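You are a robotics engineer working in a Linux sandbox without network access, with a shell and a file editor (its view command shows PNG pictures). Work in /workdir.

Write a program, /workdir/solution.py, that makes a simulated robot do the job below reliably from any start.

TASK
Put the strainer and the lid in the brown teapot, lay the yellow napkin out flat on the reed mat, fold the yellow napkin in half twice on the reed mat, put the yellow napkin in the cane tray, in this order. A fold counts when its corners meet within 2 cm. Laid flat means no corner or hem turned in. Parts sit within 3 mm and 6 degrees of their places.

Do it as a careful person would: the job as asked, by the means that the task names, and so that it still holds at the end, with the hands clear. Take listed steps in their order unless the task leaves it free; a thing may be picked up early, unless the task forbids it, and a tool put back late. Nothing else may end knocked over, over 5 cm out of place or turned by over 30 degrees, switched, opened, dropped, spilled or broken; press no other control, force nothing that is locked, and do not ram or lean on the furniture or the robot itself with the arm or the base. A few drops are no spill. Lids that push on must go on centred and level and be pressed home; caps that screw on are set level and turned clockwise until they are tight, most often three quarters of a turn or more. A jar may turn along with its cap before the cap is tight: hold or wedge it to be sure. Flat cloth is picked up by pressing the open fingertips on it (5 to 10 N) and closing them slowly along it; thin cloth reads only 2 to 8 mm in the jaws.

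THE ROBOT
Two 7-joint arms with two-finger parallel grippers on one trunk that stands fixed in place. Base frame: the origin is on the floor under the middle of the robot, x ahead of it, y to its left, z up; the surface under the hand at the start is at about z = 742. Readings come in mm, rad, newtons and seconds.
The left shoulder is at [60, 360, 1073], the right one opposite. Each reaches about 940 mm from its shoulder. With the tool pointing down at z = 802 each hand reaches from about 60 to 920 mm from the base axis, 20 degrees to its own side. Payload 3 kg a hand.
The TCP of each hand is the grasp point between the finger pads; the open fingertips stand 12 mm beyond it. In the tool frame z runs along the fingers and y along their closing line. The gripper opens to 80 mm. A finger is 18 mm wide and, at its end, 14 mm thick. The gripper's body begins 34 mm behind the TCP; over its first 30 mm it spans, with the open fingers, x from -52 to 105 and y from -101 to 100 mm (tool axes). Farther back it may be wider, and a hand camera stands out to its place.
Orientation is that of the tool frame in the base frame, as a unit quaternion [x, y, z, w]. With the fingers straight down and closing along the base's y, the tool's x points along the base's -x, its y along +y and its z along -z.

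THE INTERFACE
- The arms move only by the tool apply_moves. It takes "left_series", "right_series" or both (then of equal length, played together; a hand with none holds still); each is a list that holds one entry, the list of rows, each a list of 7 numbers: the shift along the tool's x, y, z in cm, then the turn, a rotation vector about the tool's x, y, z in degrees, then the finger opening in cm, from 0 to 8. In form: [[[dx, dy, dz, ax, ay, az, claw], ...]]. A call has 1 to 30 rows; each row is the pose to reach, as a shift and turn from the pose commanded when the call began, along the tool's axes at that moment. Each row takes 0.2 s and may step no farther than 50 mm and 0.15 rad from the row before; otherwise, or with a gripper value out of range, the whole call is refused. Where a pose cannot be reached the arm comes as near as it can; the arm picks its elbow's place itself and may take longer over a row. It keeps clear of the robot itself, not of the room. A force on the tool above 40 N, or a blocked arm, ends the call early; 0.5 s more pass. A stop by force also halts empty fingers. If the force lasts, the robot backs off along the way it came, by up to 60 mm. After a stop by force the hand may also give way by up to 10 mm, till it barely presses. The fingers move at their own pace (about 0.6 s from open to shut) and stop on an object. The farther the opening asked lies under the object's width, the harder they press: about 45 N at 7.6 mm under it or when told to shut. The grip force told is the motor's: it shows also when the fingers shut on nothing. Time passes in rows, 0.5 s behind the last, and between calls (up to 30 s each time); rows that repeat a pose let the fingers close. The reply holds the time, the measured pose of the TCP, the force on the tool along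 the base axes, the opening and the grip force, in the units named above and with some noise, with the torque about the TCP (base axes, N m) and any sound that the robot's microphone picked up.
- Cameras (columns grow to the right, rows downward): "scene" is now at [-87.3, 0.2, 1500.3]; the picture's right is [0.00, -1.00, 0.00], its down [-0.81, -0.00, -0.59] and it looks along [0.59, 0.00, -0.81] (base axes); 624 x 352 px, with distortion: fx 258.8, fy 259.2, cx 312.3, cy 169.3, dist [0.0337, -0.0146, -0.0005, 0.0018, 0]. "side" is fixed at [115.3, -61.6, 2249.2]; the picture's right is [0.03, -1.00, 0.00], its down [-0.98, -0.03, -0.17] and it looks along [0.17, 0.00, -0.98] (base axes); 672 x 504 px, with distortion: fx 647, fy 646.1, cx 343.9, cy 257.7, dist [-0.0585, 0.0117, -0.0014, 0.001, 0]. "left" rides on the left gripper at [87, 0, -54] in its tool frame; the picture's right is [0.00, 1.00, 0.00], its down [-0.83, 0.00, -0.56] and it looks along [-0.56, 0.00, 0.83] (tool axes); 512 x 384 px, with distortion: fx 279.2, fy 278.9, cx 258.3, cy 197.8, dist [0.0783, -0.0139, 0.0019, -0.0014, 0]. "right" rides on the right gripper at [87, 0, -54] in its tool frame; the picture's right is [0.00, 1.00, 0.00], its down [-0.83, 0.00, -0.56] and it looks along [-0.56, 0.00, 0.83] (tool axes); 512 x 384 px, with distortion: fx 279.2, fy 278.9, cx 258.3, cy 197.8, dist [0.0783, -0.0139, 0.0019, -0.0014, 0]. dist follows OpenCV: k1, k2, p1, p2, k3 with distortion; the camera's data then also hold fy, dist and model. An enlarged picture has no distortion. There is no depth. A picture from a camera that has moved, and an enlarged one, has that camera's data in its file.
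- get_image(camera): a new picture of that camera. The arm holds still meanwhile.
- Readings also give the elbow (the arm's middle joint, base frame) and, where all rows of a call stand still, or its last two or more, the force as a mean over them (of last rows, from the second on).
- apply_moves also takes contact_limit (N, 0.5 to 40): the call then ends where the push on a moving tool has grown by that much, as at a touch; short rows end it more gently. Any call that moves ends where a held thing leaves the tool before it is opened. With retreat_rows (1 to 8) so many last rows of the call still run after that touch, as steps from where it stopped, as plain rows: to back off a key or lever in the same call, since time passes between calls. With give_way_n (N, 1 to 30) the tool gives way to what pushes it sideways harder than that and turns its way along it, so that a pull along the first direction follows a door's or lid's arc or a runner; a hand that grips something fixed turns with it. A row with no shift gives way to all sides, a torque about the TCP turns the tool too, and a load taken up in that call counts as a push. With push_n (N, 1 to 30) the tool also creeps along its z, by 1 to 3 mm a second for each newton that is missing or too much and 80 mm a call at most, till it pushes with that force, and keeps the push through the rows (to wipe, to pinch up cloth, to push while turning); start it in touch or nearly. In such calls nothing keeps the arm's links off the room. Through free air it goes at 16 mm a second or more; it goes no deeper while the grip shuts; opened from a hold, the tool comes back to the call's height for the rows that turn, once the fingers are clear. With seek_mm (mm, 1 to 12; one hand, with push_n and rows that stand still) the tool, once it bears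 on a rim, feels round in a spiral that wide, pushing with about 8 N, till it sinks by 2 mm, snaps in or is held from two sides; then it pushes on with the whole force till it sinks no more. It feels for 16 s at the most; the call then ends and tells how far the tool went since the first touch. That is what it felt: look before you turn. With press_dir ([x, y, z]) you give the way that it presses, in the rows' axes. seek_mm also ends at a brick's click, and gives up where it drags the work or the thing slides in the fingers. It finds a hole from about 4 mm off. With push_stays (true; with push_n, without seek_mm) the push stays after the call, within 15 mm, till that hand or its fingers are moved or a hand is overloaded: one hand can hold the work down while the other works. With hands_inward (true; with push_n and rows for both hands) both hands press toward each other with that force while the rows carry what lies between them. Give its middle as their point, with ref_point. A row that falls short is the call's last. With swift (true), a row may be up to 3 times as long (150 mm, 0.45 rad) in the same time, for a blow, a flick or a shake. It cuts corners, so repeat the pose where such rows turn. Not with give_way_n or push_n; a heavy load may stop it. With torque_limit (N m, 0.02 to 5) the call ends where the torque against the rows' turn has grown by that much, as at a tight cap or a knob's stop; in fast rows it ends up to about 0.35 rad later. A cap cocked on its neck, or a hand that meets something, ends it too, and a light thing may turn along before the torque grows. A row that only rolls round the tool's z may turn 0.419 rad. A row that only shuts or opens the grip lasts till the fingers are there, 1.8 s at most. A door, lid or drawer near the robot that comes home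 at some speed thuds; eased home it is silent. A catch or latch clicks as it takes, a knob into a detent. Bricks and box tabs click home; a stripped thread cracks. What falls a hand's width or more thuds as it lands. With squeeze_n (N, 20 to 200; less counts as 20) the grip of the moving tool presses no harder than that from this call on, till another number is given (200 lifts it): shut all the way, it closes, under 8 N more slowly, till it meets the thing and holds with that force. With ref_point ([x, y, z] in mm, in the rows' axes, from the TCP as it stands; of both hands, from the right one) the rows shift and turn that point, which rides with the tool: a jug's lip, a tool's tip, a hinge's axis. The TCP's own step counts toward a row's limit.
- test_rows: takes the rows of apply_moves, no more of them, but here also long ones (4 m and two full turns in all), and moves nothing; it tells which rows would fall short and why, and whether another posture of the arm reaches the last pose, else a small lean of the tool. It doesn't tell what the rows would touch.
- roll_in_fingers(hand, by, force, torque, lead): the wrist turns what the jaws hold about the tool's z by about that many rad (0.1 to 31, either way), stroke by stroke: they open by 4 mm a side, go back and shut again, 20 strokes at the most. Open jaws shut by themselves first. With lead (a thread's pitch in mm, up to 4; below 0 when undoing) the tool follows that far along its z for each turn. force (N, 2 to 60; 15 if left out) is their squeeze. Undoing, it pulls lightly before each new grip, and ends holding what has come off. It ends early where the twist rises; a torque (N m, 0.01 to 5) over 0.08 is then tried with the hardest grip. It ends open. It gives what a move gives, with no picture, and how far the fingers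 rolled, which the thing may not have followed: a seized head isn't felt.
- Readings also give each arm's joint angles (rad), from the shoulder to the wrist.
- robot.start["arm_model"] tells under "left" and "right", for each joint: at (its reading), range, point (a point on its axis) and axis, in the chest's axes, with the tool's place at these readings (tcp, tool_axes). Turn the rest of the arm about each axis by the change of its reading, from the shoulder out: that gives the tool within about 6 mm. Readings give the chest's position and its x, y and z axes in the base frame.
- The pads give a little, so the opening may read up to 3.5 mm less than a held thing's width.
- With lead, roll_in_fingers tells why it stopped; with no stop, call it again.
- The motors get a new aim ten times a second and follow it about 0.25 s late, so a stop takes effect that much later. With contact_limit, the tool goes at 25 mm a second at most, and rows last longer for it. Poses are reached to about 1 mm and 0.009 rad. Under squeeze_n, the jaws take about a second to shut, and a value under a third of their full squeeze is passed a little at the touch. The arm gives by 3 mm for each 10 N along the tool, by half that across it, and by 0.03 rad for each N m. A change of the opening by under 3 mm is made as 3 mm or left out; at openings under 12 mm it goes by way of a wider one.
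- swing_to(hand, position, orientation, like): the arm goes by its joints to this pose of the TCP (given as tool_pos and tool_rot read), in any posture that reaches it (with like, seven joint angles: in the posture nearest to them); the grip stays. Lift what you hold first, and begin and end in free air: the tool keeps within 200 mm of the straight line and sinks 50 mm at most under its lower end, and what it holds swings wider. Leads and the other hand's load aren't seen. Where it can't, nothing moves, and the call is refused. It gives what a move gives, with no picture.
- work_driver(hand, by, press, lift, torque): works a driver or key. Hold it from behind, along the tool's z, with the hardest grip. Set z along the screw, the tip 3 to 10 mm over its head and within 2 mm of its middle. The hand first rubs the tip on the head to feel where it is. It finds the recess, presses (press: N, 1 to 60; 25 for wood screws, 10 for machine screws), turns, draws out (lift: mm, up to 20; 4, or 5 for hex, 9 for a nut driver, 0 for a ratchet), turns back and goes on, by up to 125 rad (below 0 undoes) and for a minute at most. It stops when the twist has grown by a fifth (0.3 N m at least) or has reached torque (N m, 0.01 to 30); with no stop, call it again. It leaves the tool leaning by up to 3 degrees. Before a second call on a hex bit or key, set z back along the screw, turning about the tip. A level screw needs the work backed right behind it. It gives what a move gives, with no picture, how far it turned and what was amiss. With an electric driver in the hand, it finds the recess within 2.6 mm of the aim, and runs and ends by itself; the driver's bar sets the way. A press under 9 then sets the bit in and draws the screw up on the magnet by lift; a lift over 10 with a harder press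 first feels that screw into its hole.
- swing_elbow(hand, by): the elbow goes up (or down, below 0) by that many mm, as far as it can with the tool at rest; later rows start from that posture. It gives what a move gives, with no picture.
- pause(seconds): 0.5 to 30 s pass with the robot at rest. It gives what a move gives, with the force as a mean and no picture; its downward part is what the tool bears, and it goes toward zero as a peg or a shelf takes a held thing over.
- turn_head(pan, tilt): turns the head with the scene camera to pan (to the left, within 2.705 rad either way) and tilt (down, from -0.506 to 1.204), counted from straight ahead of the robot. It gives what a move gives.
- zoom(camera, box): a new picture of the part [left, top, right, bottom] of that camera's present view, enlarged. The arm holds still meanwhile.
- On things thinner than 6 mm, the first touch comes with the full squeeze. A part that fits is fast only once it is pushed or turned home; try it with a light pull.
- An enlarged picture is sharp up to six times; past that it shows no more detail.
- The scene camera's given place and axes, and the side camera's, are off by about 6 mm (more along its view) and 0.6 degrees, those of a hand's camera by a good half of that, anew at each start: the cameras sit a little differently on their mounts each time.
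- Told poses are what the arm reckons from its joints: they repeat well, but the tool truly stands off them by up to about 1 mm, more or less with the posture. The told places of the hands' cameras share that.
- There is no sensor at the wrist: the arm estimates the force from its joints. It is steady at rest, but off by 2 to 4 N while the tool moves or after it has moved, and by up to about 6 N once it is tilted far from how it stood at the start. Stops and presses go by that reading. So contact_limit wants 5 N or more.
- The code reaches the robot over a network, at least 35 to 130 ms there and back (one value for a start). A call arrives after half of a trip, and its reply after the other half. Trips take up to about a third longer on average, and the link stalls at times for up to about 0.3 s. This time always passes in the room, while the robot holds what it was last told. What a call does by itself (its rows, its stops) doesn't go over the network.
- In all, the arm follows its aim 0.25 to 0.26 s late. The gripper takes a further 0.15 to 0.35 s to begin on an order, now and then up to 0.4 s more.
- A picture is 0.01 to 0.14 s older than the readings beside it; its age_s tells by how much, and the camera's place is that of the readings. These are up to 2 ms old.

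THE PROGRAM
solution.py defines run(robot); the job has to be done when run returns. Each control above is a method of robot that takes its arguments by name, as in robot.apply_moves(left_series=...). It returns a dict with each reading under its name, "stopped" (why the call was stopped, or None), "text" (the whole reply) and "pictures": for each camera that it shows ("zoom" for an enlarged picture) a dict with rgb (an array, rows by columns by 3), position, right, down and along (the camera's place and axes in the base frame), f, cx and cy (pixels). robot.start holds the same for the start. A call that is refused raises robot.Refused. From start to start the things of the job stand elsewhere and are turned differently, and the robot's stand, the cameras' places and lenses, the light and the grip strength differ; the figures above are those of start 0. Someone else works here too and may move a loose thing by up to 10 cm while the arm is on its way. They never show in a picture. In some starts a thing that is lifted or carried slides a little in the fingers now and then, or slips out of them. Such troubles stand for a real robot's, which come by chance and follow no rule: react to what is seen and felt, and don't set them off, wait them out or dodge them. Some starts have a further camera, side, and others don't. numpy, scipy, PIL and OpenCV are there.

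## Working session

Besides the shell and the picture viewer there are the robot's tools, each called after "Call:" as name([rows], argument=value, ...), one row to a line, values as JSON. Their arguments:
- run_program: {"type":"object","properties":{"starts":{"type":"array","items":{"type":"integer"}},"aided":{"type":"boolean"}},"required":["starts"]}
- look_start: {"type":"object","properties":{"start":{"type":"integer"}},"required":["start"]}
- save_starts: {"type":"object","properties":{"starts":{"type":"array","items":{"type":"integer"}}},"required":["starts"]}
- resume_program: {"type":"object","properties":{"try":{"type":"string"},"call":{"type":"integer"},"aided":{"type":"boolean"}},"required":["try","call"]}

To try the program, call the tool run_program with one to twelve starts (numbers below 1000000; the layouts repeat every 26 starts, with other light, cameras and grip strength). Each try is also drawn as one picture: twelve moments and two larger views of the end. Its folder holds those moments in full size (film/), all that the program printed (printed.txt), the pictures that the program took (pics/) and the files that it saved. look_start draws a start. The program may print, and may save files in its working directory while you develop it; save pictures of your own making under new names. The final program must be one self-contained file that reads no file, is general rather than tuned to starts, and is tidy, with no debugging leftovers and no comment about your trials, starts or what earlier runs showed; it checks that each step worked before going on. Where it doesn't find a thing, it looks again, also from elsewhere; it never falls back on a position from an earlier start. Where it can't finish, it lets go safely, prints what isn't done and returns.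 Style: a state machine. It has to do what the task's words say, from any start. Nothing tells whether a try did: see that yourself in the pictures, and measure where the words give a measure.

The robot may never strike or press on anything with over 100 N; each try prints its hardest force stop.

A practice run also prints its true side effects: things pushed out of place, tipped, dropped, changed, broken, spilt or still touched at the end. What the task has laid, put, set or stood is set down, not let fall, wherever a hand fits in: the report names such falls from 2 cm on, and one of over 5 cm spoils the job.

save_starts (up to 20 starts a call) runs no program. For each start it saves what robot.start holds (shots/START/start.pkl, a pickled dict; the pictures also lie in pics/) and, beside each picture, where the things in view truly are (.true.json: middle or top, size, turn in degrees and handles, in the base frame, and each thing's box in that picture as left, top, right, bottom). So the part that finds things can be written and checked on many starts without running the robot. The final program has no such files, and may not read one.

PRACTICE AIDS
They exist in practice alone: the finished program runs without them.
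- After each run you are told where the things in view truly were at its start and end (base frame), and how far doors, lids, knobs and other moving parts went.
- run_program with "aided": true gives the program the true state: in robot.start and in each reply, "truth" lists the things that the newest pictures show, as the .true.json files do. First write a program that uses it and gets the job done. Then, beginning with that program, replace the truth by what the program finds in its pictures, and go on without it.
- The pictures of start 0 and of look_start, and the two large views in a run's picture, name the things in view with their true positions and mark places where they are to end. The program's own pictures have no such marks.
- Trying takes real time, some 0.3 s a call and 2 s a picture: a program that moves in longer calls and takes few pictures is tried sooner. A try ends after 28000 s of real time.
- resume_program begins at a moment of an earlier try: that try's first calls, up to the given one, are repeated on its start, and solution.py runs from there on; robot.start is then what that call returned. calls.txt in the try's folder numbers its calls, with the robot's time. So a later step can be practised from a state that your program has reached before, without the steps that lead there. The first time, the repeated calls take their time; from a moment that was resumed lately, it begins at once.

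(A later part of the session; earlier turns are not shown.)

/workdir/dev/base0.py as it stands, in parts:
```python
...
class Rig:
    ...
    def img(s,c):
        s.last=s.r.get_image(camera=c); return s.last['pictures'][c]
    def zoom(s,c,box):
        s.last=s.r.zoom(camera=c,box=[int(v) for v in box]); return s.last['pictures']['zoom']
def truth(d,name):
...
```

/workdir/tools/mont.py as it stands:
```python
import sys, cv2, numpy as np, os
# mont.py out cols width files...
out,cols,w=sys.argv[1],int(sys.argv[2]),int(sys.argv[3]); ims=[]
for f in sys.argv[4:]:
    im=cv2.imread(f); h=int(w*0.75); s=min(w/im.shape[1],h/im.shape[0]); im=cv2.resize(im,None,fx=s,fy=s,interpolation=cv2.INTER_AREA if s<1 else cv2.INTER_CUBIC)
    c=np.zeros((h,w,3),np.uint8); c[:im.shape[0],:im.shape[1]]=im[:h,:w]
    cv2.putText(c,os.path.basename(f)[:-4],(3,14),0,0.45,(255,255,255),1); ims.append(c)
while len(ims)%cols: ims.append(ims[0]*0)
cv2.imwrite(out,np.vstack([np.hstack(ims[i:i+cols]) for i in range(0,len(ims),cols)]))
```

Call:
run_program(starts=[0,1,3,4,7,9], aided=true)

```text
start 0: the program crashed; ended at 2 s after 3 calls; force stops 0; side effects: none; picture: runs/004_start0/film.png
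truly, at the start (base frame, mm): teapot strainer middle [595.0, 253.0, 768.0], turned -26.0 degrees; brown teapot lid middle [694.0, 322.0, 756.0], turned -24.0 degrees; yellow napkin middle [403.0, 375.0, 759.0], its own corners [[319.0, 367.0, 741.0], [335.0, 291.0, 741.0], [491.0, 331.0, 741.0], [369.0, 393.0, 760.0]], 21% lying open; reed mat top [465.0, -20.0, 742.0], turned 0.0 degrees; tea tray top [447.0, -370.0, 745.0], turned -90.0 degrees; brown teapot middle [570.0, -370.0, 785.0], turned -90.0 degrees; cane tray middle [447.0, -370.0, 751.0], turned -90.0 degrees
truly, at the end (base frame, mm): teapot strainer middle [595.0, 253.0, 768.0], turned -26.0 degrees; brown teapot lid middle [694.0, 322.0, 756.0], turned -24.0 degrees; yellow napkin middle [403.0, 375.0, 759.0], its own corners [[319.0, 367.0, 741.0], [335.0, 291.0, 741.0], [491.0, 331.0, 741.0], [369.0, 393.0, 760.0]], 21% lying open; reed mat top [465.0, -20.0, 742.0], turned 0.0 degrees; tea tray top [447.0, -370.0, 745.0], turned -90.0 degrees; brown teapot middle [570.0, -370.0, 785.0], turned -90.0 degrees; cane tray middle [447.0, -370.0, 751.0], turned -90.0 degrees
Traceback (most recent call last):
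  File "solution.py", line 82, in run
    p=g.img('left'); zoom_at(g,'left',p,nap,130); brief(g,'look')
                                                  ~~~~~^^^^^^^^^^
  File "solution.py", line 76, in brief
    print(f"[{r.get('t')} s / {time.time()-T0:.0f}] {tag}", h, r[h+'_tool_pos'], 'F',r[h+'_ft_force'],'open',r[h+'_opening'],'grip',r[h+'_grasp_force'], (r['stopped'] or '')[:60], (np.array(n['own_corners'],int).tolist(),n['lies_open']) if n else '', flush=True)
                                                               ~^^^^^^^^^^^^^^^
KeyError: 'left_tool_pos'

start 1: the program crashed; ended at 2 s after 3 calls; force stops 0; side effects: none; picture: runs/004_start1/film.png
truly, at the start (base frame, mm): teapot strainer middle [743.0, 131.0, 768.0], turned 114.0 degrees; brown teapot lid middle [642.0, 342.0, 756.0], turned 41.0 degrees; yellow napkin middle [364.0, 312.0, 758.0], its own corners [[295.0, 344.0, 741.0], [331.0, 262.0, 741.0], [465.0, 257.0, 747.0], [418.0, 421.0, 742.0]], 27% lying open; reed mat top [465.0, -20.0, 742.0], turned 0.0 degrees; tea tray top [447.0, -370.0, 745.0], turned -90.0 degrees; brown teapot middle [570.0, -370.0, 785.0], turned -90.0 degrees; cane tray middle [447.0, -370.0, 751.0], turned -90.0 degrees
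truly, at the end (base frame, mm): teapot strainer middle [743.0, 131.0, 768.0], turned 114.0 degrees; brown teapot lid middle [642.0, 342.0, 756.0], turned 41.0 degrees; yellow napkin middle [364.0, 312.0, 758.0], its own corners [[295.0, 344.0, 741.0], [331.0, 262.0, 741.0], [465.0, 257.0, 747.0], [418.0, 421.0, 742.0]], 27% lying open; reed mat top [465.0, -20.0, 742.0], turned 0.0 degrees; tea tray top [447.0, -370.0, 745.0], turned -90.0 degrees; brown teapot middle [570.0, -370.0, 785.0], turned -90.0 degrees; cane tray middle [447.0, -370.0, 751.0], turned -90.0 degrees
Traceback (most recent call last):
  File "solution.py", line 82, in run
    p=g.img('left'); zoom_at(g,'left',p,nap,130); brief(g,'look')
                                                  ~~~~~^^^^^^^^^^
  File "solution.py", line 76, in brief
    print(f"[{r.get('t')} s / {time.time()-T0:.0f}] {tag}", h, r[h+'_tool_pos'], 'F',r[h+'_ft_force'],'open',r[h+'_opening'],'grip',r[h+'_grasp_force'], (r['stopped'] or '')[:60], (np.array(n['own_corners'],int).tolist(),n['lies_open']) if n else '', flush=True)
                                                               ~^^^^^^^^^^^^^^^
KeyError: 'left_tool_pos'

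start 3: the program crashed; ended at 3 s after 3 calls; force stops 0; side effects: none; picture: runs/004_start3/film.png
truly, at the start (base frame, mm): teapot strainer middle [745.0, 172.0, 768.0], turned 36.0 degrees; brown teapot lid middle [713.0, 301.0, 756.0], turned 14.0 degrees; yellow napkin middle [530.0, 237.0, 762.0], its own corners [[446.0, 222.0, 744.0], [519.0, 162.0, 741.0], [651.0, 236.0, 741.0], [490.0, 254.0, 777.0]], 23% lying open; reed mat top [615.0, -120.0, 742.0], turned 0.0 degrees; tea tray top [597.0, -470.0, 745.0], turned -90.0 degrees; brown teapot middle [720.0, -470.0, 785.0], turned -90.0 degrees; cane tray middle [597.0, -470.0, 751.0], turned -90.0 degrees
truly, at the end (base frame, mm): teapot strainer middle [745.0, 172.0, 768.0], turned 36.0 degrees; brown teapot lid middle [713.0, 301.0, 756.0], turned 14.0 degrees; yellow napkin middle [530.0, 237.0, 762.0], its own corners [[446.0, 222.0, 744.0], [519.0, 162.0, 741.0], [651.0, 236.0, 741.0], [490.0, 254.0, 777.0]], 23% lying open; reed mat top [615.0, -120.0, 742.0], turned 0.0 degrees; tea tray top [597.0, -470.0, 745.0], turned -90.0 degrees; cane tray middle [597.0, -470.0, 751.0], turned -90.0 degrees; brown teapot middle [720.0, -470.0, 785.0], turned -90.0 degrees
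Traceback (most recent call last):
  File "solution.py", line 82, in run
    p=g.img('left'); zoom_at(g,'left',p,nap,130); brief(g,'look')
                                                  ~~~~~^^^^^^^^^^
  File "solution.py", line 76, in brief
    print(f"[{r.get('t')} s / {time.time()-T0:.0f}] {tag}", h, r[h+'_tool_pos'], 'F',r[h+'_ft_force'],'open',r[h+'_opening'],'grip',r[h+'_grasp_force'], (r['stopped'] or '')[:60], (np.array(n['own_corners'],int).tolist(),n['lies_open']) if n else '', flush=True)
                                                               ~^^^^^^^^^^^^^^^
KeyError: 'left_tool_pos'

start 4: the program crashed; ended at 3 s after 3 calls; force stops 0; side effects: none; picture: runs/004_start4/film.png
truly, at the start (base frame, mm): teapot strainer middle [833.0, 142.0, 768.0], turned -125.0 degrees; brown teapot lid middle [658.0, 359.0, 756.0], turned 4.0 degrees; yellow napkin middle [462.0, 347.0, 756.0], its own corners [[361.0, 366.0, 741.0], [413.0, 297.0, 741.0], [560.0, 298.0, 741.0], [485.0, 425.0, 747.0]], 27% lying open; reed mat top [515.0, -20.0, 742.0], turned 0.0 degrees; tea tray top [497.0, -370.0, 745.0], turned -90.0 degrees
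truly, at the end (base frame, mm): teapot strainer middle [833.0, 142.0, 768.0], turned -125.0 degrees; brown teapot lid middle [658.0, 359.0, 756.0], turned 4.0 degrees; yellow napkin middle [462.0, 347.0, 756.0], its own corners [[361.0, 366.0, 741.0], [413.0, 297.0, 741.0], [560.0, 298.0, 741.0], [485.0, 425.0, 747.0]], 27% lying open; reed mat top [515.0, -20.0, 742.0], turned 0.0 degrees; tea tray top [497.0, -370.0, 745.0], turned -90.0 degrees; cane tray middle [497.0, -370.0, 751.0], turned -90.0 degrees; brown teapot middle [620.0, -370.0, 785.0], turned -90.0 degrees
Traceback (most recent call last):
  File "solution.py", line 82, in run
    p=g.img('left'); zoom_at(g,'left',p,nap,130); brief(g,'look')
                                                  ~~~~~^^^^^^^^^^
  File "solution.py", line 76, in brief
    print(f"[{r.get('t')} s / {time.time()-T0:.0f}] {tag}", h, r[h+'_tool_pos'], 'F',r[h+'_ft_force'],'open',r[h+'_opening'],'grip',r[h+'_grasp_force'], (r['stopped'] or '')[:60], (np.array(n['own_corners'],int).tolist(),n['lies_open']) if n else '', flush=True)
                                                               ~^^^^^^^^^^^^^^^
KeyError: 'left_tool_pos'

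start 7: the program crashed; ended at 3 s after 3 calls; force stops 0; side effects: none; picture: runs/004_start7/film.png
truly, at the start (base frame, mm): teapot strainer middle [672.0, 234.0, 768.0], turned -63.0 degrees; brown teapot lid middle [681.0, 424.0, 756.0], turned 13.0 degrees; yellow napkin middle [468.0, 339.0, 760.0], its own corners [[391.0, 335.0, 741.0], [465.0, 270.0, 741.0], [586.0, 335.0, 741.0], [418.0, 376.0, 759.0]], 22% lying open; reed mat top [565.0, -20.0, 742.0], turned 0.0 degrees; tea tray top [547.0, -370.0, 745.0], turned -90.0 degrees
truly, at the end (base frame, mm): teapot strainer middle [672.0, 234.0, 768.0], turned -63.0 degrees; brown teapot lid middle [681.0, 424.0, 756.0], turned 13.0 degrees; yellow napkin middle [468.0, 339.0, 760.0], its own corners [[391.0, 335.0, 741.0], [465.0, 270.0, 741.0], [586.0, 335.0, 741.0], [418.0, 376.0, 759.0]], 22% lying open; reed mat top [565.0, -20.0, 742.0], turned 0.0 degrees; tea tray top [547.0, -370.0, 745.0], turned -90.0 degrees; cane tray middle [547.0, -370.0, 751.0], turned -90.0 degrees; brown teapot middle [670.0, -370.0, 785.0], turned -90.0 degrees
Traceback (most recent call last):
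  File "solution.py", line 82, in run
    p=g.img('left'); zoom_at(g,'left',p,nap,130); brief(g,'look')
                                                  ~~~~~^^^^^^^^^^
  File "solution.py", line 76, in brief
    print(f"[{r.get('t')} s / {time.time()-T0:.0f}] {tag}", h, r[h+'_tool_pos'], 'F',r[h+'_ft_force'],'open',r[h+'_opening'],'grip',r[h+'_grasp_force'], (r['stopped'] or '')[:60], (np.array(n['own_corners'],int).tolist(),n['lies_open']) if n else '', flush=True)
                                                               ~^^^^^^^^^^^^^^^
KeyError: 'left_tool_pos'

start 9: the program crashed; ended at 2 s after 3 calls; force stops 0; side effects: none; picture: runs/004_start9/film.png
truly, at the start (base frame, mm): teapot strainer middle [791.0, 246.0, 768.0], turned -126.0 degrees; brown teapot lid middle [676.0, 387.0, 756.0], turned 84.0 degrees; yellow napkin middle [511.0, 308.0, 761.0], its own corners [[429.0, 308.0, 741.0], [483.0, 249.0, 741.0], [607.0, 260.0, 757.0], [477.0, 340.0, 777.0]], 23% lying open; reed mat top [565.0, -70.0, 742.0], turned 0.0 degrees; tea tray top [547.0, -420.0, 745.0], turned -90.0 degrees
truly, at the end (base frame, mm): teapot strainer middle [791.0, 246.0, 768.0], turned -126.0 degrees; brown teapot lid middle [676.0, 387.0, 756.0], turned 84.0 degrees; yellow napkin middle [511.0, 308.0, 761.0], its own corners [[429.0, 308.0, 741.0], [483.0, 249.0, 741.0], [607.0, 260.0, 757.0], [477.0, 340.0, 777.0]], 23% lying open; reed mat top [565.0, -70.0, 742.0], turned 0.0 degrees; tea tray top [547.0, -420.0, 745.0], turned -90.0 degrees; cane tray middle [547.0, -420.0, 751.0], turned -90.0 degrees; brown teapot middle [670.0, -420.0, 785.0], turned -90.0 degrees
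Traceback (most recent call last):
  File "solution.py", line 82, in run
    p=g.img('left'); zoom_at(g,'left',p,nap,130); brief(g,'look')
                                                  ~~~~~^^^^^^^^^^
  File "solution.py", line 76, in brief
    print(f"[{r.get('t')} s / {time.time()-T0:.0f}] {tag}", h, r[h+'_tool_pos'], 'F',r[h+'_ft_force'],'open',r[h+'_opening'],'grip',r[h+'_grasp_force'], (r['stopped'] or '')[:60], (np.array(n['own_corners'],int).tolist(),n['lies_open']) if n else '', flush=True)
                                                               ~^^^^^^^^^^^^^^^
KeyError: 'left_tool_pos'
```

```bash
cd /workdir/dev; python3 - <<'E'
s=open('base0.py').read()
s=s.replace("s.last=s.r.get_image(camera=c); return s.last['pictures'][c]","s.last={**s.last,**s.r.get_image(camera=c)}; return s.last['pictures'][c]")
s=s.replace("s.last=s.r.zoom(camera=c,box=[int(v) for v in box]); return","s.last={**s.last,**s.r.zoom(camera=c,box=[int(v) for v in box])}; return")
open('base0.py','w').write(s)
E
cat base0.py e2.py > ../solution.py
```

```text
(no output)
```

Call:
run_program(starts=[0,1,3,4], aided=true)

```text
start 0: the program ran to its end; ended at 30 s after 19 calls; force stops 2, the hardest at 40 N; side effects: none; picture: runs/005_start0/film.png
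truly, at the start (base frame, mm): teapot strainer middle [595.0, 253.0, 768.0], turned -26.0 degrees; brown teapot lid middle [694.0, 322.0, 756.0], turned -24.0 degrees; yellow napkin middle [403.0, 375.0, 759.0], its own corners [[319.0, 367.0, 741.0], [335.0, 291.0, 741.0], [491.0, 331.0, 741.0], [369.0, 393.0, 760.0]], 21% lying open; reed mat top [465.0, -20.0, 742.0], turned 0.0 degrees; tea tray top [447.0, -370.0, 745.0], turned -90.0 degrees; brown teapot middle [570.0, -370.0, 785.0], turned -90.0 degrees; cane tray middle [447.0, -370.0, 751.0], turned -90.0 degrees
truly, at the end (base frame, mm): teapot strainer middle [595.0, 253.0, 768.0], turned -26.0 degrees; brown teapot lid middle [694.0, 322.0, 756.0], turned -24.0 degrees; yellow napkin middle [461.0, 14.0, 751.0], its own corners [[469.0, 10.0, 743.0], [453.0, 211.0, 745.0], [448.0, -19.0, 743.0], [473.0, -178.0, 743.0]], 51% lying open; reed mat top [465.0, -20.0, 742.0], turned 0.0 degrees; tea tray top [447.0, -370.0, 745.0], turned -90.0 degrees; brown teapot middle [570.0, -370.0, 785.0], turned -90.0 degrees; cane tray middle [447.0, -370.0, 751.0], turned -90.0 degrees
[2.2 s / 7] look left [432.5, 375.1, 1008.7] F [-0.6, -1.1, -1.4] open 80.0 grip 0.2  ([[319, 367, 741], [335, 291, 741], [491, 331, 741], [369, 393, 760]], 0.21)
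corner [335. 291. 741.] yaw 51.00900595749454
[6.3 s / 15] down left [343.9, 302.1, 755.7] F [-0.5, -3.0, 0.6] open 45.0 grip 0.0  ([[319, 367, 741], [336, 290, 741], [491, 331, 741], [369, 393, 760]], 0.21)
  off left 3.7 stopped in row 3 (left hand): the force on the tool passed its limit at 40 N (the readings are from after the stop); the commanded pose is now the measured one [343.  301.9 752.4]
[7.7 s / 24] pressed left [343.0, 301.9, 752.4] F [0.0, -3.1, 0.8] open 45.0 grip 0.0 stopped in row 3 (left hand): the force on the tool passed i ([[319, 367, 741], [336, 290, 741], [491, 331, 741], [369, 393, 760]], 0.21)
  off left 0.3 stopped in row 2 (left hand): the force on the tool passed its limit at 40 N (the readings are from after the stop); the commanded pose is now the measured one [342.7 301.8 752.5]
[9.2 s / 32] shut left [342.7, 301.8, 752.5] F [-0.1, -3.1, 1.0] open 14.0 grip 0.1 stopped in row 2 (left hand): the force on the tool passed i ([[319, 367, 741], [333, 287, 755], [491, 331, 741], [369, 393, 760]], 0.21)
[14.8 s / 68] hang left [465.4, 80.6, 1220.1] F [0.3, -2.1, -0.4] open 2.0 grip 44.7  ([[479, 71, 972], [448, 81, 1220], [449, 90, 975], [526, 83, 861]], 0.14)
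[14.8 s / 73] hang left [465.4, 80.6, 1220.1] F [0.3, -2.1, -0.4] open 2.0 grip 44.7  ([[480, 64, 973], [448, 81, 1220], [454, 86, 974], [521, 74, 860]], 0.14)
[14.8 s / 75] hang left [465.4, 80.6, 1220.1] F [0.3, -2.1, -0.4] open 2.0 grip 44.7  ([[477, 62, 973], [448, 81, 1220], [453, 85, 974], [520, 68, 861]], 0.14)
[18.2 s / 97] hang left [465.5, 80.4, 1220.0] F [2.4, -0.4, -0.6] open 2.0 grip 45.1  ([[459, 66, 973], [461, 99, 1221], [468, 97, 974], [484, 13, 863]], 0.15)
[24.0 s / 135] laid left [464.7, 190.9, 760.0] F [2.1, -2.3, -1.7] open 2.0 grip 45.0  ([[469, 10, 743], [460, 209, 762], [448, -19, 743], [473, -178, 743]], 0.5)
[25.9 s / 142] open left [464.8, 190.6, 760.1] F [2.2, -2.6, -2.0] open 44.8 grip 0.1  ([[469, 10, 743], [453, 211, 745], [448, -19, 743], [473, -178, 743]], 0.51)
[29.3 s / 148] end left [515.3, -19.8, 1080.0] F [-0.3, -2.5, 0.6] open 79.8 grip 0.0  ([[469, 10, 743], [453, 211, 745], [448, -19, 743], [473, -178, 743]], 0.51)

start 1: the program ran to its end; ended at 32 s after 20 calls; force stops 0; side effects: none; picture: runs/005_start1/film.png
truly, at the start (base frame, mm): teapot strainer middle [743.0, 131.0, 768.0], turned 114.0 degrees; brown teapot lid middle [642.0, 342.0, 756.0], turned 41.0 degrees; yellow napkin middle [364.0, 312.0, 758.0], its own corners [[295.0, 344.0, 741.0], [331.0, 262.0, 741.0], [465.0, 257.0, 747.0], [418.0, 421.0, 742.0]], 27% lying open; reed mat top [465.0, -20.0, 742.0], turned 0.0 degrees; tea tray top [447.0, -370.0, 745.0], turned -90.0 degrees; brown teapot middle [570.0, -370.0, 785.0], turned -90.0 degrees; cane tray middle [447.0, -370.0, 751.0], turned -90.0 degrees
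truly, at the end (base frame, mm): teapot strainer middle [743.0, 131.0, 768.0], turned 114.0 degrees; brown teapot lid middle [642.0, 342.0, 756.0], turned 41.0 degrees; yellow napkin middle [363.0, 312.0, 757.0], its own corners [[294.0, 344.0, 741.0], [331.0, 262.0, 741.0], [465.0, 257.0, 747.0], [406.0, 427.0, 746.0]], 28% lying open; reed mat top [465.0, -20.0, 742.0], turned 0.0 degrees; tea tray top [447.0, -370.0, 745.0], turned -90.0 degrees; brown teapot middle [570.0, -370.0, 785.0], turned -90.0 degrees; cane tray middle [447.0, -370.0, 751.0], turned -90.0 degrees
[2.2 s / 7] look left [393.6, 312.1, 1007.4] F [-1.0, 1.6, 3.0] open 79.9 grip 0.1  ([[295, 344, 741], [331, 262, 741], [465, 257, 747], [418, 421, 742]], 0.27)
corner [418. 421. 742.] yaw 63.6455941220774
[5.4 s / 13] down left [411.8, 408.1, 756.5] F [-0.7, 0.0, 0.7] open 45.1 grip 0.1  ([[295, 344, 741], [331, 262, 741], [465, 257, 747], [418, 421, 742]], 0.27)
  off left 3.1 None [412.1 408.3 752.9]
[6.6 s / 20] pressed left [412.1, 408.3, 752.9] F [-2.0, 1.3, 3.8] open 44.9 grip 0.0  ([[295, 344, 741], [331, 262, 741], [465, 257, 747], [419, 421, 741]], 0.27)
  off left 0.6 None [412.3 408.1 753.4]
[13.0 s / 46] shut left [412.3, 408.1, 753.4] F [0.1, 1.0, 7.4] open 7.9 grip 7.2  ([[294, 344, 741], [331, 262, 741], [465, 257, 747], [416, 420, 752]], 0.27)
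  off left 544.8 stopped in row 3 (left hand): the held thing left the tool; the commanded pose is now the measured one [411.6 408.  788.3]
  off right 87.3 stopped in row 3 (left hand): the held thing left the tool; the commanded pose is now the measured one [ 441.7 -374.3 1037.2]
[14.1 s / 51] hang left [411.6, 408.0, 788.3] F [-0.7, 1.9, -2.0] open 0.0 grip 27.4 stopped in row 3 (left hand): the held thing left the tool;  ([[294, 344, 741], [331, 262, 741], [465, 257, 747], [406, 427, 746]], 0.28)
[14.1 s / 55] hang left [411.6, 408.0, 788.3] F [-0.7, 1.9, -2.0] open 0.0 grip 27.4  ([[294, 344, 741], [331, 262, 741], [465, 257, 747], [406, 427, 746]], 0.28)
[14.1 s / 57] hang left [411.6, 408.0, 788.3] F [-0.7, 1.9, -2.0] open 0.0 grip 27.4  ([[294, 344, 741], [331, 262, 741], [465, 257, 747], [406, 427, 746]], 0.28)
[19.4 s / 67] hang left [411.4, 408.2, 788.8] F [-0.8, 2.9, -0.2] open 0.0 grip 27.2  ([[294, 344, 741], [331, 262, 741], [465, 257, 747], [406, 427, 746]], 0.28)
[27.4 s / 79] laid left [464.1, 190.4, 760.7] F [-2.6, 1.5, 0.3] open 0.0 grip 27.1  ([[294, 344, 741], [331, 262, 741], [465, 257, 747], [406, 427, 746]], 0.28)
[28.6 s / 81] open left [464.3, 189.9, 760.8] F [-3.1, 1.5, 0.6] open 44.4 grip 0.0  ([[294, 344, 741], [331, 262, 741], [465, 257, 747], [406, 427, 746]], 0.28)
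[32.0 s / 88] end left [514.8, -19.8, 1080.5] F [-1.8, 1.2, 2.4] open 79.4 grip 0.1  ([[294, 344, 741], [331, 262, 741], [465, 257, 747], [406, 427, 746]], 0.28)

start 3: the program ran to its end; ended at 32 s after 19 calls; force stops 0; side effects: none; picture: runs/005_start3/film.png
truly, at the start (base frame, mm): teapot strainer middle [745.0, 172.0, 768.0], turned 36.0 degrees; brown teapot lid middle [713.0, 301.0, 756.0], turned 14.0 degrees; yellow napkin middle [530.0, 237.0, 762.0], its own corners [[446.0, 222.0, 744.0], [519.0, 162.0, 741.0], [651.0, 236.0, 741.0], [490.0, 254.0, 777.0]], 23% lying open; reed mat top [615.0, -120.0, 742.0], turned 0.0 degrees; tea tray top [597.0, -470.0, 745.0], turned -90.0 degrees; brown teapot middle [720.0, -470.0, 785.0], turned -90.0 degrees; cane tray middle [597.0, -470.0, 751.0], turned -90.0 degrees
truly, at the end (base frame, mm): teapot strainer middle [745.0, 172.0, 768.0], turned 36.0 degrees; brown teapot lid middle [713.0, 301.0, 756.0], turned 14.0 degrees; yellow napkin middle [611.0, -86.0, 764.0], its own corners [[643.0, -35.0, 744.0], [595.0, -95.0, 743.0], [673.0, -93.0, 754.0], [681.0, -83.0, 743.0]], 16% lying open; reed mat top [615.0, -120.0, 742.0], turned 0.0 degrees; tea tray top [597.0, -470.0, 745.0], turned -90.0 degrees; cane tray middle [597.0, -470.0, 751.0], turned -90.0 degrees; brown teapot middle [720.0, -470.0, 785.0], turned -90.0 degrees
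[2.5 s / 6] look left [560.2, 237.8, 1011.4] F [-0.2, -0.3, 0.7] open 79.9 grip 0.0  ([[446, 222, 744], [519, 162, 741], [651, 236, 741], [490, 254, 777]], 0.23)
corner [651. 236. 741.] yaw -0.47350805873492163
[5.5 s / 15] down left [636.7, 235.8, 756.0] F [0.8, 1.7, 0.1] open 44.9 grip 0.1  ([[446, 222, 744], [519, 162, 741], [651, 235, 741], [494, 252, 781]], 0.23)
  off left 3.0 None [637.6 235.2 753.2]
[6.7 s / 23] pressed left [637.6, 235.2, 753.2] F [-1.0, 1.5, 7.5] open 44.9 grip 0.2  ([[446, 222, 744], [519, 162, 741], [651, 233, 741], [495, 252, 781]], 0.23)
  off left 0.4 None [637.8 235.5 753.4]
[14.2 s / 58] shut left [637.8, 235.5, 753.4] F [-0.5, 1.4, 6.3] open 4.8 grip 4.6  ([[446, 222, 744], [519, 162, 741], [655, 233, 740], [498, 254, 782]], 0.21)
  off left 4.9 None [ 615.4  -20.9 1215.2]
[20.2 s / 104] hang left [615.4, -20.9, 1215.2] F [0.1, 0.3, 0.6] open 3.1 grip 39.1  ([[548, 24, 882], [580, -35, 971], [632, -21, 1202], [608, 38, 1018]], 0.11)
[20.2 s / 109] hang left [615.4, -20.9, 1215.2] F [0.1, 0.3, 0.6] open 3.1 grip 39.1  ([[546, 8, 880], [584, -40, 971], [632, -21, 1202], [604, 36, 1017]], 0.11)
[20.2 s / 111] hang left [615.4, -20.9, 1215.2] F [0.1, 0.3, 0.6] open 3.1 grip 39.1  ([[546, 5, 879], [584, -42, 971], [632, -21, 1202], [603, 35, 1017]], 0.11)
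[23.9 s / 131] hang left [615.6, -21.7, 1215.2] F [-0.7, 1.0, 0.0] open 3.1 grip 39.2  ([[642, 50, 881], [592, 13, 972], [619, -38, 1201], [664, 1, 1016]], 0.11)
  off left 478.9 None [ 614.8 -110.4 1194.9]
  off right 108.8 None [ 518.6 -440.3 1040.2]
[25.8 s / 142] laid left [614.8, -110.4, 1194.9] F [1.1, 1.0, 1.8] open 3.1 grip 38.8  ([[629, -7, 864], [587, -64, 952], [618, -126, 1180], [670, -85, 997]], 0.13)
[27.0 s / 148] open left [614.9, -110.1, 1194.9] F [1.2, 0.5, 2.1] open 44.5 grip 0.0  ([[643, -35, 744], [595, -95, 743], [673, -93, 755], [682, -83, 743]], 0.16)
  off left 89.1 None [ 649.9  -59.1 1016.8]
[31.5 s / 156] end left [649.9, -59.1, 1016.8] F [0.1, -2.4, 1.4] open 79.6 grip 0.0  ([[643, -35, 744], [595, -95, 743], [673, -93, 754], [681, -83, 743]], 0.16)

start 4: the program ran to its end; ended at 27 s after 19 calls; force stops 0; side effects: none; picture: runs/005_start4/film.png
truly, at the start (base frame, mm): teapot strainer middle [833.0, 142.0, 768.0], turned -125.0 degrees; brown teapot lid middle [658.0, 359.0, 756.0], turned 4.0 degrees; yellow napkin middle [462.0, 347.0, 756.0], its own corners [[361.0, 366.0, 741.0], [413.0, 297.0, 741.0], [560.0, 298.0, 741.0], [485.0, 425.0, 747.0]], 27% lying open; reed mat top [515.0, -20.0, 742.0], turned 0.0 degrees; tea tray top [497.0, -370.0, 745.0], turned -90.0 degrees
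truly, at the end (base frame, mm): teapot strainer middle [833.0, 142.0, 768.0], turned -125.0 degrees; brown teapot lid middle [658.0, 359.0, 756.0], turned 4.0 degrees; yellow napkin middle [494.0, 122.0, 752.0], its own corners [[584.0, 15.0, 743.0], [441.0, 19.0, 751.0], [504.0, 180.0, 770.0], [496.0, 67.0, 760.0]], 28% lying open; reed mat top [515.0, -20.0, 742.0], turned 0.0 degrees; tea tray top [497.0, -370.0, 745.0], turned -90.0 degrees; cane tray middle [497.0, -370.0, 751.0], turned -90.0 degrees; brown teapot middle [620.0, -370.0, 785.0], turned -90.0 degrees
[2.4 s / 7] look left [492.1, 346.8, 1005.6] F [-1.3, 0.1, -1.7] open 79.9 grip 0.0  ([[361, 366, 741], [413, 297, 741], [560, 298, 741], [485, 425, 747]], 0.27)
corner [560. 298. 741.] yaw -26.565051177078004
[4.7 s / 11] down left [547.4, 304.3, 756.3] F [-0.1, -0.2, 0.7] open 45.1 grip 0.0  ([[361, 366, 741], [413, 297, 741], [562, 299, 741], [486, 425, 747]], 0.28)
  off left 1.8 None [547.9 304.2 754.2]
[5.9 s / 18] pressed left [547.9, 304.2, 754.2] F [-0.6, -0.3, 7.7] open 45.1 grip 0.4  ([[361, 366, 741], [413, 297, 741], [562, 299, 741], [490, 428, 744]], 0.28)
  off left 0.4 None [548.2 304.  754.3]
[7.7 s / 31] shut left [548.2, 304.0, 754.3] F [0.0, 0.7, 6.8] open 3.4 grip 42.1  ([[361, 366, 741], [413, 297, 741], [559, 299, 748], [502, 432, 741]], 0.28)
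[12.7 s / 63] hang left [514.1, 81.9, 1218.2] F [-1.4, -0.5, -0.6] open 3.4 grip 42.6  ([[454, 127, 932], [503, 30, 1004], [526, 81, 1212], [529, 87, 1052]], 0.1)
[12.7 s / 68] hang left [514.1, 81.9, 1218.2] F [-1.4, -0.5, -0.6] open 3.4 grip 42.6  ([[452, 111, 930], [500, 26, 1005], [526, 81, 1212], [531, 89, 1052]], 0.1)
[12.7 s / 71] hang left [514.1, 81.9, 1218.2] F [-1.4, -0.5, -0.6] open 3.4 grip 42.6  ([[453, 117, 931], [503, 28, 1005], [526, 81, 1212], [531, 89, 1052]], 0.1)
[16.3 s / 99] hang left [515.2, 81.3, 1217.4] F [-0.1, 0.9, -0.6] open 3.1 grip 41.8  ([[554, 142, 930], [464, 80, 1004], [517, 70, 1211], [523, 69, 1050]], 0.1)
[22.0 s / 142] laid left [514.7, 190.6, 759.4] F [-0.8, -0.7, 2.7] open 3.4 grip 41.9  ([[585, 14, 743], [442, 25, 751], [517, 179, 753], [501, 69, 763]], 0.27)
[23.4 s / 150] open left [514.4, 190.4, 758.0] F [-0.3, 1.0, 3.5] open 45.1 grip 0.0  ([[584, 15, 743], [440, 19, 751], [502, 177, 758], [496, 67, 761]], 0.27)
[26.7 s / 159] end left [564.6, -18.9, 1077.9] F [-0.6, 0.1, -2.2] open 79.9 grip 0.1  ([[584, 15, 743], [441, 19, 751], [504, 180, 770], [496, 67, 760]], 0.28)
```

```bash
cd /workdir; for d in runs/005*; do echo $d; cut -c1-260 $d/printed.txt; ls -l --time-style=full-iso $d/solution.py $d/film.png | awk '{print $7}'; done
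```

```text
runs/005_start0
[2.2 s / 7] look left [432.5, 375.1, 1008.7] F [-0.6, -1.1, -1.4] open 80.0 grip 0.2  ([[319, 367, 741], [335, 291, 741], [491, 331, 741], [369, 393, 760]], 0.21)
corner [335. 291. 741.] yaw 51.00900595749454
[6.3 s / 15] down left [343.9, 302.1, 755.7] F [-0.5, -3.0, 0.6] open 45.0 grip 0.0  ([[319, 367, 741], [336, 290, 741], [491, 331, 741], [369, 393, 760]], 0.21)
  off left 3.7 stopped in row 3 (left hand): the force on the tool passed its limit at 40 N (the readings are from after the stop); the commanded pose is now the measured one [343.  301.9 752.4]
[7.7 s / 24] pressed left [343.0, 301.9, 752.4] F [0.0, -3.1, 0.8] open 45.0 grip 0.0 stopped in row 3 (left hand): the force on the tool passed i ([[319, 367, 741], [336, 290, 741], [491, 331, 741], [369, 393, 760]], 0.21)
  off left 0.3 stopped in row 2 (left hand): the force on the tool passed its limit at 40 N (the readings are from after the stop); the commanded pose is now the measured one [342.7 301.8 752.5]
[9.2 s / 32] shut left [342.7, 301.8, 752.5] F [-0.1, -3.1, 1.0] open 14.0 grip 0.1 stopped in row 2 (left hand): the force on the tool passed i ([[319, 367, 741], [333, 287, 755], [491, 331, 741], [369, 393, 760]], 0.21)
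[14.8 s / 68] hang left [465.4, 80.6, 1220.1] F [0.3, -2.1, -0.4] open 2.0 grip 44.7  ([[479, 71, 972], [448, 81, 1220], [449, 90, 975], [526, 83, 861]], 0.14)
[14.8 s / 73] hang left [465.4, 80.6, 1220.1] F [0.3, -2.1, -0.4] open 2.0 grip 44.7  ([[480, 64, 973], [448, 81, 1220], [454, 86, 974], [521, 74, 860]], 0.14)
[14.8 s / 75] hang left [465.4, 80.6, 1220.1] F [0.3, -2.1, -0.4] open 2.0 grip 44.7  ([[477, 62, 973], [448, 81, 1220], [453, 85, 974], [520, 68, 861]], 0.14)
[18.2 s / 97] hang left [465.5, 80.4, 1220.0] F [2.4, -0.4, -0.6] open 2.0 grip 45.1  ([[459, 66, 973], [461, 99, 1221], [468, 97, 974], [484, 13, 863]], 0.15)
[24.0 s / 135] laid left [464.7, 190.9, 760.0] F [2.1, -2.3, -1.7] open 2.0 grip 45.0  ([[469, 10, 743], [460, 209, 762], [448, -19, 743], [473, -178, 743]], 0.5)
[25.9 s / 142] open left [464.8, 190.6, 760.1] F [2.2, -2.6, -2.0] open 44.8 grip 0.1  ([[469, 10, 743], [453, 211, 745], [448, -19, 743], [473, -178, 743]], 0.51)
[29.3 s / 148] end left [515.3, -19.8, 1080.0] F [-0.3, -2.5, 0.6] open 79.8 grip 0.0  ([[469, 10, 743], [453, 211, 745], [448, -19, 743], [473, -178, 743]], 0.51)
00:00:00.000000000
17:37:46.758583514
runs/005_start1
[2.2 s / 7] look left [393.6, 312.1, 1007.4] F [-1.0, 1.6, 3.0] open 79.9 grip 0.1  ([[295, 344, 741], [331, 262, 741], [465, 257, 747], [418, 421, 742]], 0.27)
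corner [418. 421. 742.] yaw 63.6455941220774
[5.4 s / 13] down left [411.8, 408.1, 756.5] F [-0.7, 0.0, 0.7] open 45.1 grip 0.1  ([[295, 344, 741], [331, 262, 741], [465, 257, 747], [418, 421, 742]], 0.27)
  off left 3.1 None [412.1 408.3 752.9]
[6.6 s / 20] pressed left [412.1, 408.3, 752.9] F [-2.0, 1.3, 3.8] open 44.9 grip 0.0  ([[295, 344, 741], [331, 262, 741], [465, 257, 747], [419, 421, 741]], 0.27)
  off left 0.6 None [412.3 408.1 753.4]
[13.0 s / 46] shut left [412.3, 408.1, 753.4] F [0.1, 1.0, 7.4] open 7.9 grip 7.2  ([[294, 344, 741], [331, 262, 741], [465, 257, 747], [416, 420, 752]], 0.27)
  off left 544.8 stopped in row 3 (left hand): the held thing left the tool; the commanded pose is now the measured one [411.6 408.  788.3]
  off right 87.3 stopped in row 3 (left hand): the held thing left the tool; the commanded pose is now the measured one [ 441.7 -374.3 1037.2]
[14.1 s / 51] hang left [411.6, 408.0, 788.3] F [-0.7, 1.9, -2.0] open 0.0 grip 27.4 stopped in row 3 (left hand): the held thing left the tool;  ([[294, 344, 741], [331, 262, 741], [465, 257, 747], [406, 427, 746]], 0.28)
[14.1 s / 55] hang left [411.6, 408.0, 788.3] F [-0.7, 1.9, -2.0] open 0.0 grip 27.4  ([[294, 344, 741], [331, 262, 741], [465, 257, 747], [406, 427, 746]], 0.28)
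[14.1 s / 57] hang left [411.6, 408.0, 788.3] F [-0.7, 1.9, -2.0] open 0.0 grip 27.4  ([[294, 344, 741], [331, 262, 741], [465, 257, 747], [406, 427, 746]], 0.28)
[19.4 s / 67] hang left [411.4, 408.2, 788.8] F [-0.8, 2.9, -0.2] open 0.0 grip 27.2  ([[294, 344, 741], [331, 262, 741], [465, 257, 747], [406, 427, 746]], 0.28)
[27.4 s / 79] laid left [464.1, 190.4, 760.7] F [-2.6, 1.5, 0.3] open 0.0 grip 27.1  ([[294, 344, 741], [331, 262, 741], [465, 257, 747], [406, 427, 746]], 0.28)
[28.6 s / 81] open left [464.3, 189.9, 760.8] F [-3.1, 1.5, 0.6] open 44.4 grip 0.0  ([[294, 344, 741], [331, 262, 741], [465, 257, 747], [406, 427, 746]], 0.28)
[32.0 s / 88] end left [514.8, -19.8, 1080.5] F [-1.8, 1.2, 2.4] open 79.4 grip 0.1  ([[294, 344, 741], [331, 262, 741], [465, 257, 747], [406, 427, 746]], 0.28)
00:00:00.000000000
17:37:47.524756812
runs/005_start3
[2.5 s / 6] look left [560.2, 237.8, 1011.4] F [-0.2, -0.3, 0.7] open 79.9 grip 0.0  ([[446, 222, 744], [519, 162, 741], [651, 236, 741], [490, 254, 777]], 0.23)
corner [651. 236. 741.] yaw -0.47350805873492163
[5.5 s / 15] down left [636.7, 235.8, 756.0] F [0.8, 1.7, 0.1] open 44.9 grip 0.1  ([[446, 222, 744], [519, 162, 741], [651, 235, 741], [494, 252, 781]], 0.23)
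  off left 3.0 None [637.6 235.2 753.2]
[6.7 s / 23] pressed left [637.6, 235.2, 753.2] F [-1.0, 1.5, 7.5] open 44.9 grip 0.2  ([[446, 222, 744], [519, 162, 741], [651, 233, 741], [495, 252, 781]], 0.23)
  off left 0.4 None [637.8 235.5 753.4]
[14.2 s / 58] shut left [637.8, 235.5, 753.4] F [-0.5, 1.4, 6.3] open 4.8 grip 4.6  ([[446, 222, 744], [519, 162, 741], [655, 233, 740], [498, 254, 782]], 0.21)
  off left 4.9 None [ 615.4  -20.9 1215.2]
[20.2 s / 104] hang left [615.4, -20.9, 1215.2] F [0.1, 0.3, 0.6] open 3.1 grip 39.1  ([[548, 24, 882], [580, -35, 971], [632, -21, 1202], [608, 38, 1018]], 0.11)
[20.2 s / 109] hang left [615.4, -20.9, 1215.2] F [0.1, 0.3, 0.6] open 3.1 grip 39.1  ([[546, 8, 880], [584, -40, 971], [632, -21, 1202], [604, 36, 1017]], 0.11)
[20.2 s / 111] hang left [615.4, -20.9, 1215.2] F [0.1, 0.3, 0.6] open 3.1 grip 39.1  ([[546, 5, 879], [584, -42, 971], [632, -21, 1202], [603, 35, 1017]], 0.11)
[23.9 s / 131] hang left [615.6, -21.7, 1215.2] F [-0.7, 1.0, 0.0] open 3.1 grip 39.2  ([[642, 50, 881], [592, 13, 972], [619, -38, 1201], [664, 1, 1016]], 0.11)
  off left 478.9 None [ 614.8 -110.4 1194.9]
  off right 108.8 None [ 518.6 -440.3 1040.2]
[25.8 s / 142] laid left [614.8, -110.4, 1194.9] F [1.1, 1.0, 1.8] open 3.1 grip 38.8  ([[629, -7, 864], [587, -64, 952], [618, -126, 1180], [670, -85, 997]], 0.13)
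[27.0 s / 148] open left [614.9, -110.1, 1194.9] F [1.2, 0.5, 2.1] open 44.5 grip 0.0  ([[643, -35, 744], [595, -95, 743], [673, -93, 755], [682, -83, 743]], 0.16)
  off left 89.1 None [ 649.9  -59.1 1016.8]
[31.5 s / 156] end left [649.9, -59.1, 1016.8] F [0.1, -2.4, 1.4] open 79.6 grip 0.0  ([[643, -35, 744], [595, -95, 743], [673, -93, 754], [681, -83, 743]], 0.16)
00:00:00.000000000
17:37:48.598527180
runs/005_start4
[2.4 s / 7] look left [492.1, 346.8, 1005.6] F [-1.3, 0.1, -1.7] open 79.9 grip 0.0  ([[361, 366, 741], [413, 297, 741], [560, 298, 741], [485, 425, 747]], 0.27)
corner [560. 298. 741.] yaw -26.565051177078004
[4.7 s / 11] down left [547.4, 304.3, 756.3] F [-0.1, -0.2, 0.7] open 45.1 grip 0.0  ([[361, 366, 741], [413, 297, 741], [562, 299, 741], [486, 425, 747]], 0.28)
  off left 1.8 None [547.9 304.2 754.2]
[5.9 s / 18] pressed left [547.9, 304.2, 754.2] F [-0.6, -0.3, 7.7] open 45.1 grip 0.4  ([[361, 366, 741], [413, 297, 741], [562, 299, 741], [490, 428, 744]], 0.28)
  off left 0.4 None [548.2 304.  754.3]
[7.7 s / 31] shut left [548.2, 304.0, 754.3] F [0.0, 0.7, 6.8] open 3.4 grip 42.1  ([[361, 366, 741], [413, 297, 741], [559, 299, 748], [502, 432, 741]], 0.28)
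[12.7 s / 63] hang left [514.1, 81.9, 1218.2] F [-1.4, -0.5, -0.6] open 3.4 grip 42.6  ([[454, 127, 932], [503, 30, 1004], [526, 81, 1212], [529, 87, 1052]], 0.1)
[12.7 s / 68] hang left [514.1, 81.9, 1218.2] F [-1.4, -0.5, -0.6] open 3.4 grip 42.6  ([[452, 111, 930], [500, 26, 1005], [526, 81, 1212], [531, 89, 1052]], 0.1)
[12.7 s / 71] hang left [514.1, 81.9, 1218.2] F [-1.4, -0.5, -0.6] open 3.4 grip 42.6  ([[453, 117, 931], [503, 28, 1005], [526, 81, 1212], [531, 89, 1052]], 0.1)
[16.3 s / 99] hang left [515.2, 81.3, 1217.4] F [-0.1, 0.9, -0.6] open 3.1 grip 41.8  ([[554, 142, 930], [464, 80, 1004], [517, 70, 1211], [523, 69, 1050]], 0.1)
[22.0 s / 142] laid left [514.7, 190.6, 759.4] F [-0.8, -0.7, 2.7] open 3.4 grip 41.9  ([[585, 14, 743], [442, 25, 751], [517, 179, 753], [501, 69, 763]], 0.27)
[23.4 s / 150] open left [514.4, 190.4, 758.0] F [-0.3, 1.0, 3.5] open 45.1 grip 0.0  ([[584, 15, 743], [440, 19, 751], [502, 177, 758], [496, 67, 761]], 0.27)
[26.7 s / 159] end left [564.6, -18.9, 1077.9] F [-0.6, 0.1, -2.2] open 79.9 grip 0.1  ([[584, 15, 743], [441, 19, 751], [504, 180, 770], [496, 67, 760]], 0.28)
00:00:00.000000000
17:37:46.260786518
```

```bash
cd /workdir; ls runs/005_start0/pics | grep png | tr '\n' ' '; F=""; for s in 0 3 4; do P=runs/005_start$s/pics; Z=($(ls $P/*zoom.png)); R=($(ls $P/*right.png)); F="$F ${Z[1]} ${Z[2]} ${R[1]} ${Z[3]}"; done; python3 tools/mont.py /tmp/m.png 4 480 $F
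```

```text
000_left.png 000_right.png 000_scene.png 000_side.png 002_left.png 003_zoom.png 010_scene.png 011_zoom.png 012_right.png 014_scene.png 015_zoom.png 016_right.png 022_left.png 023_zoom.png 
```

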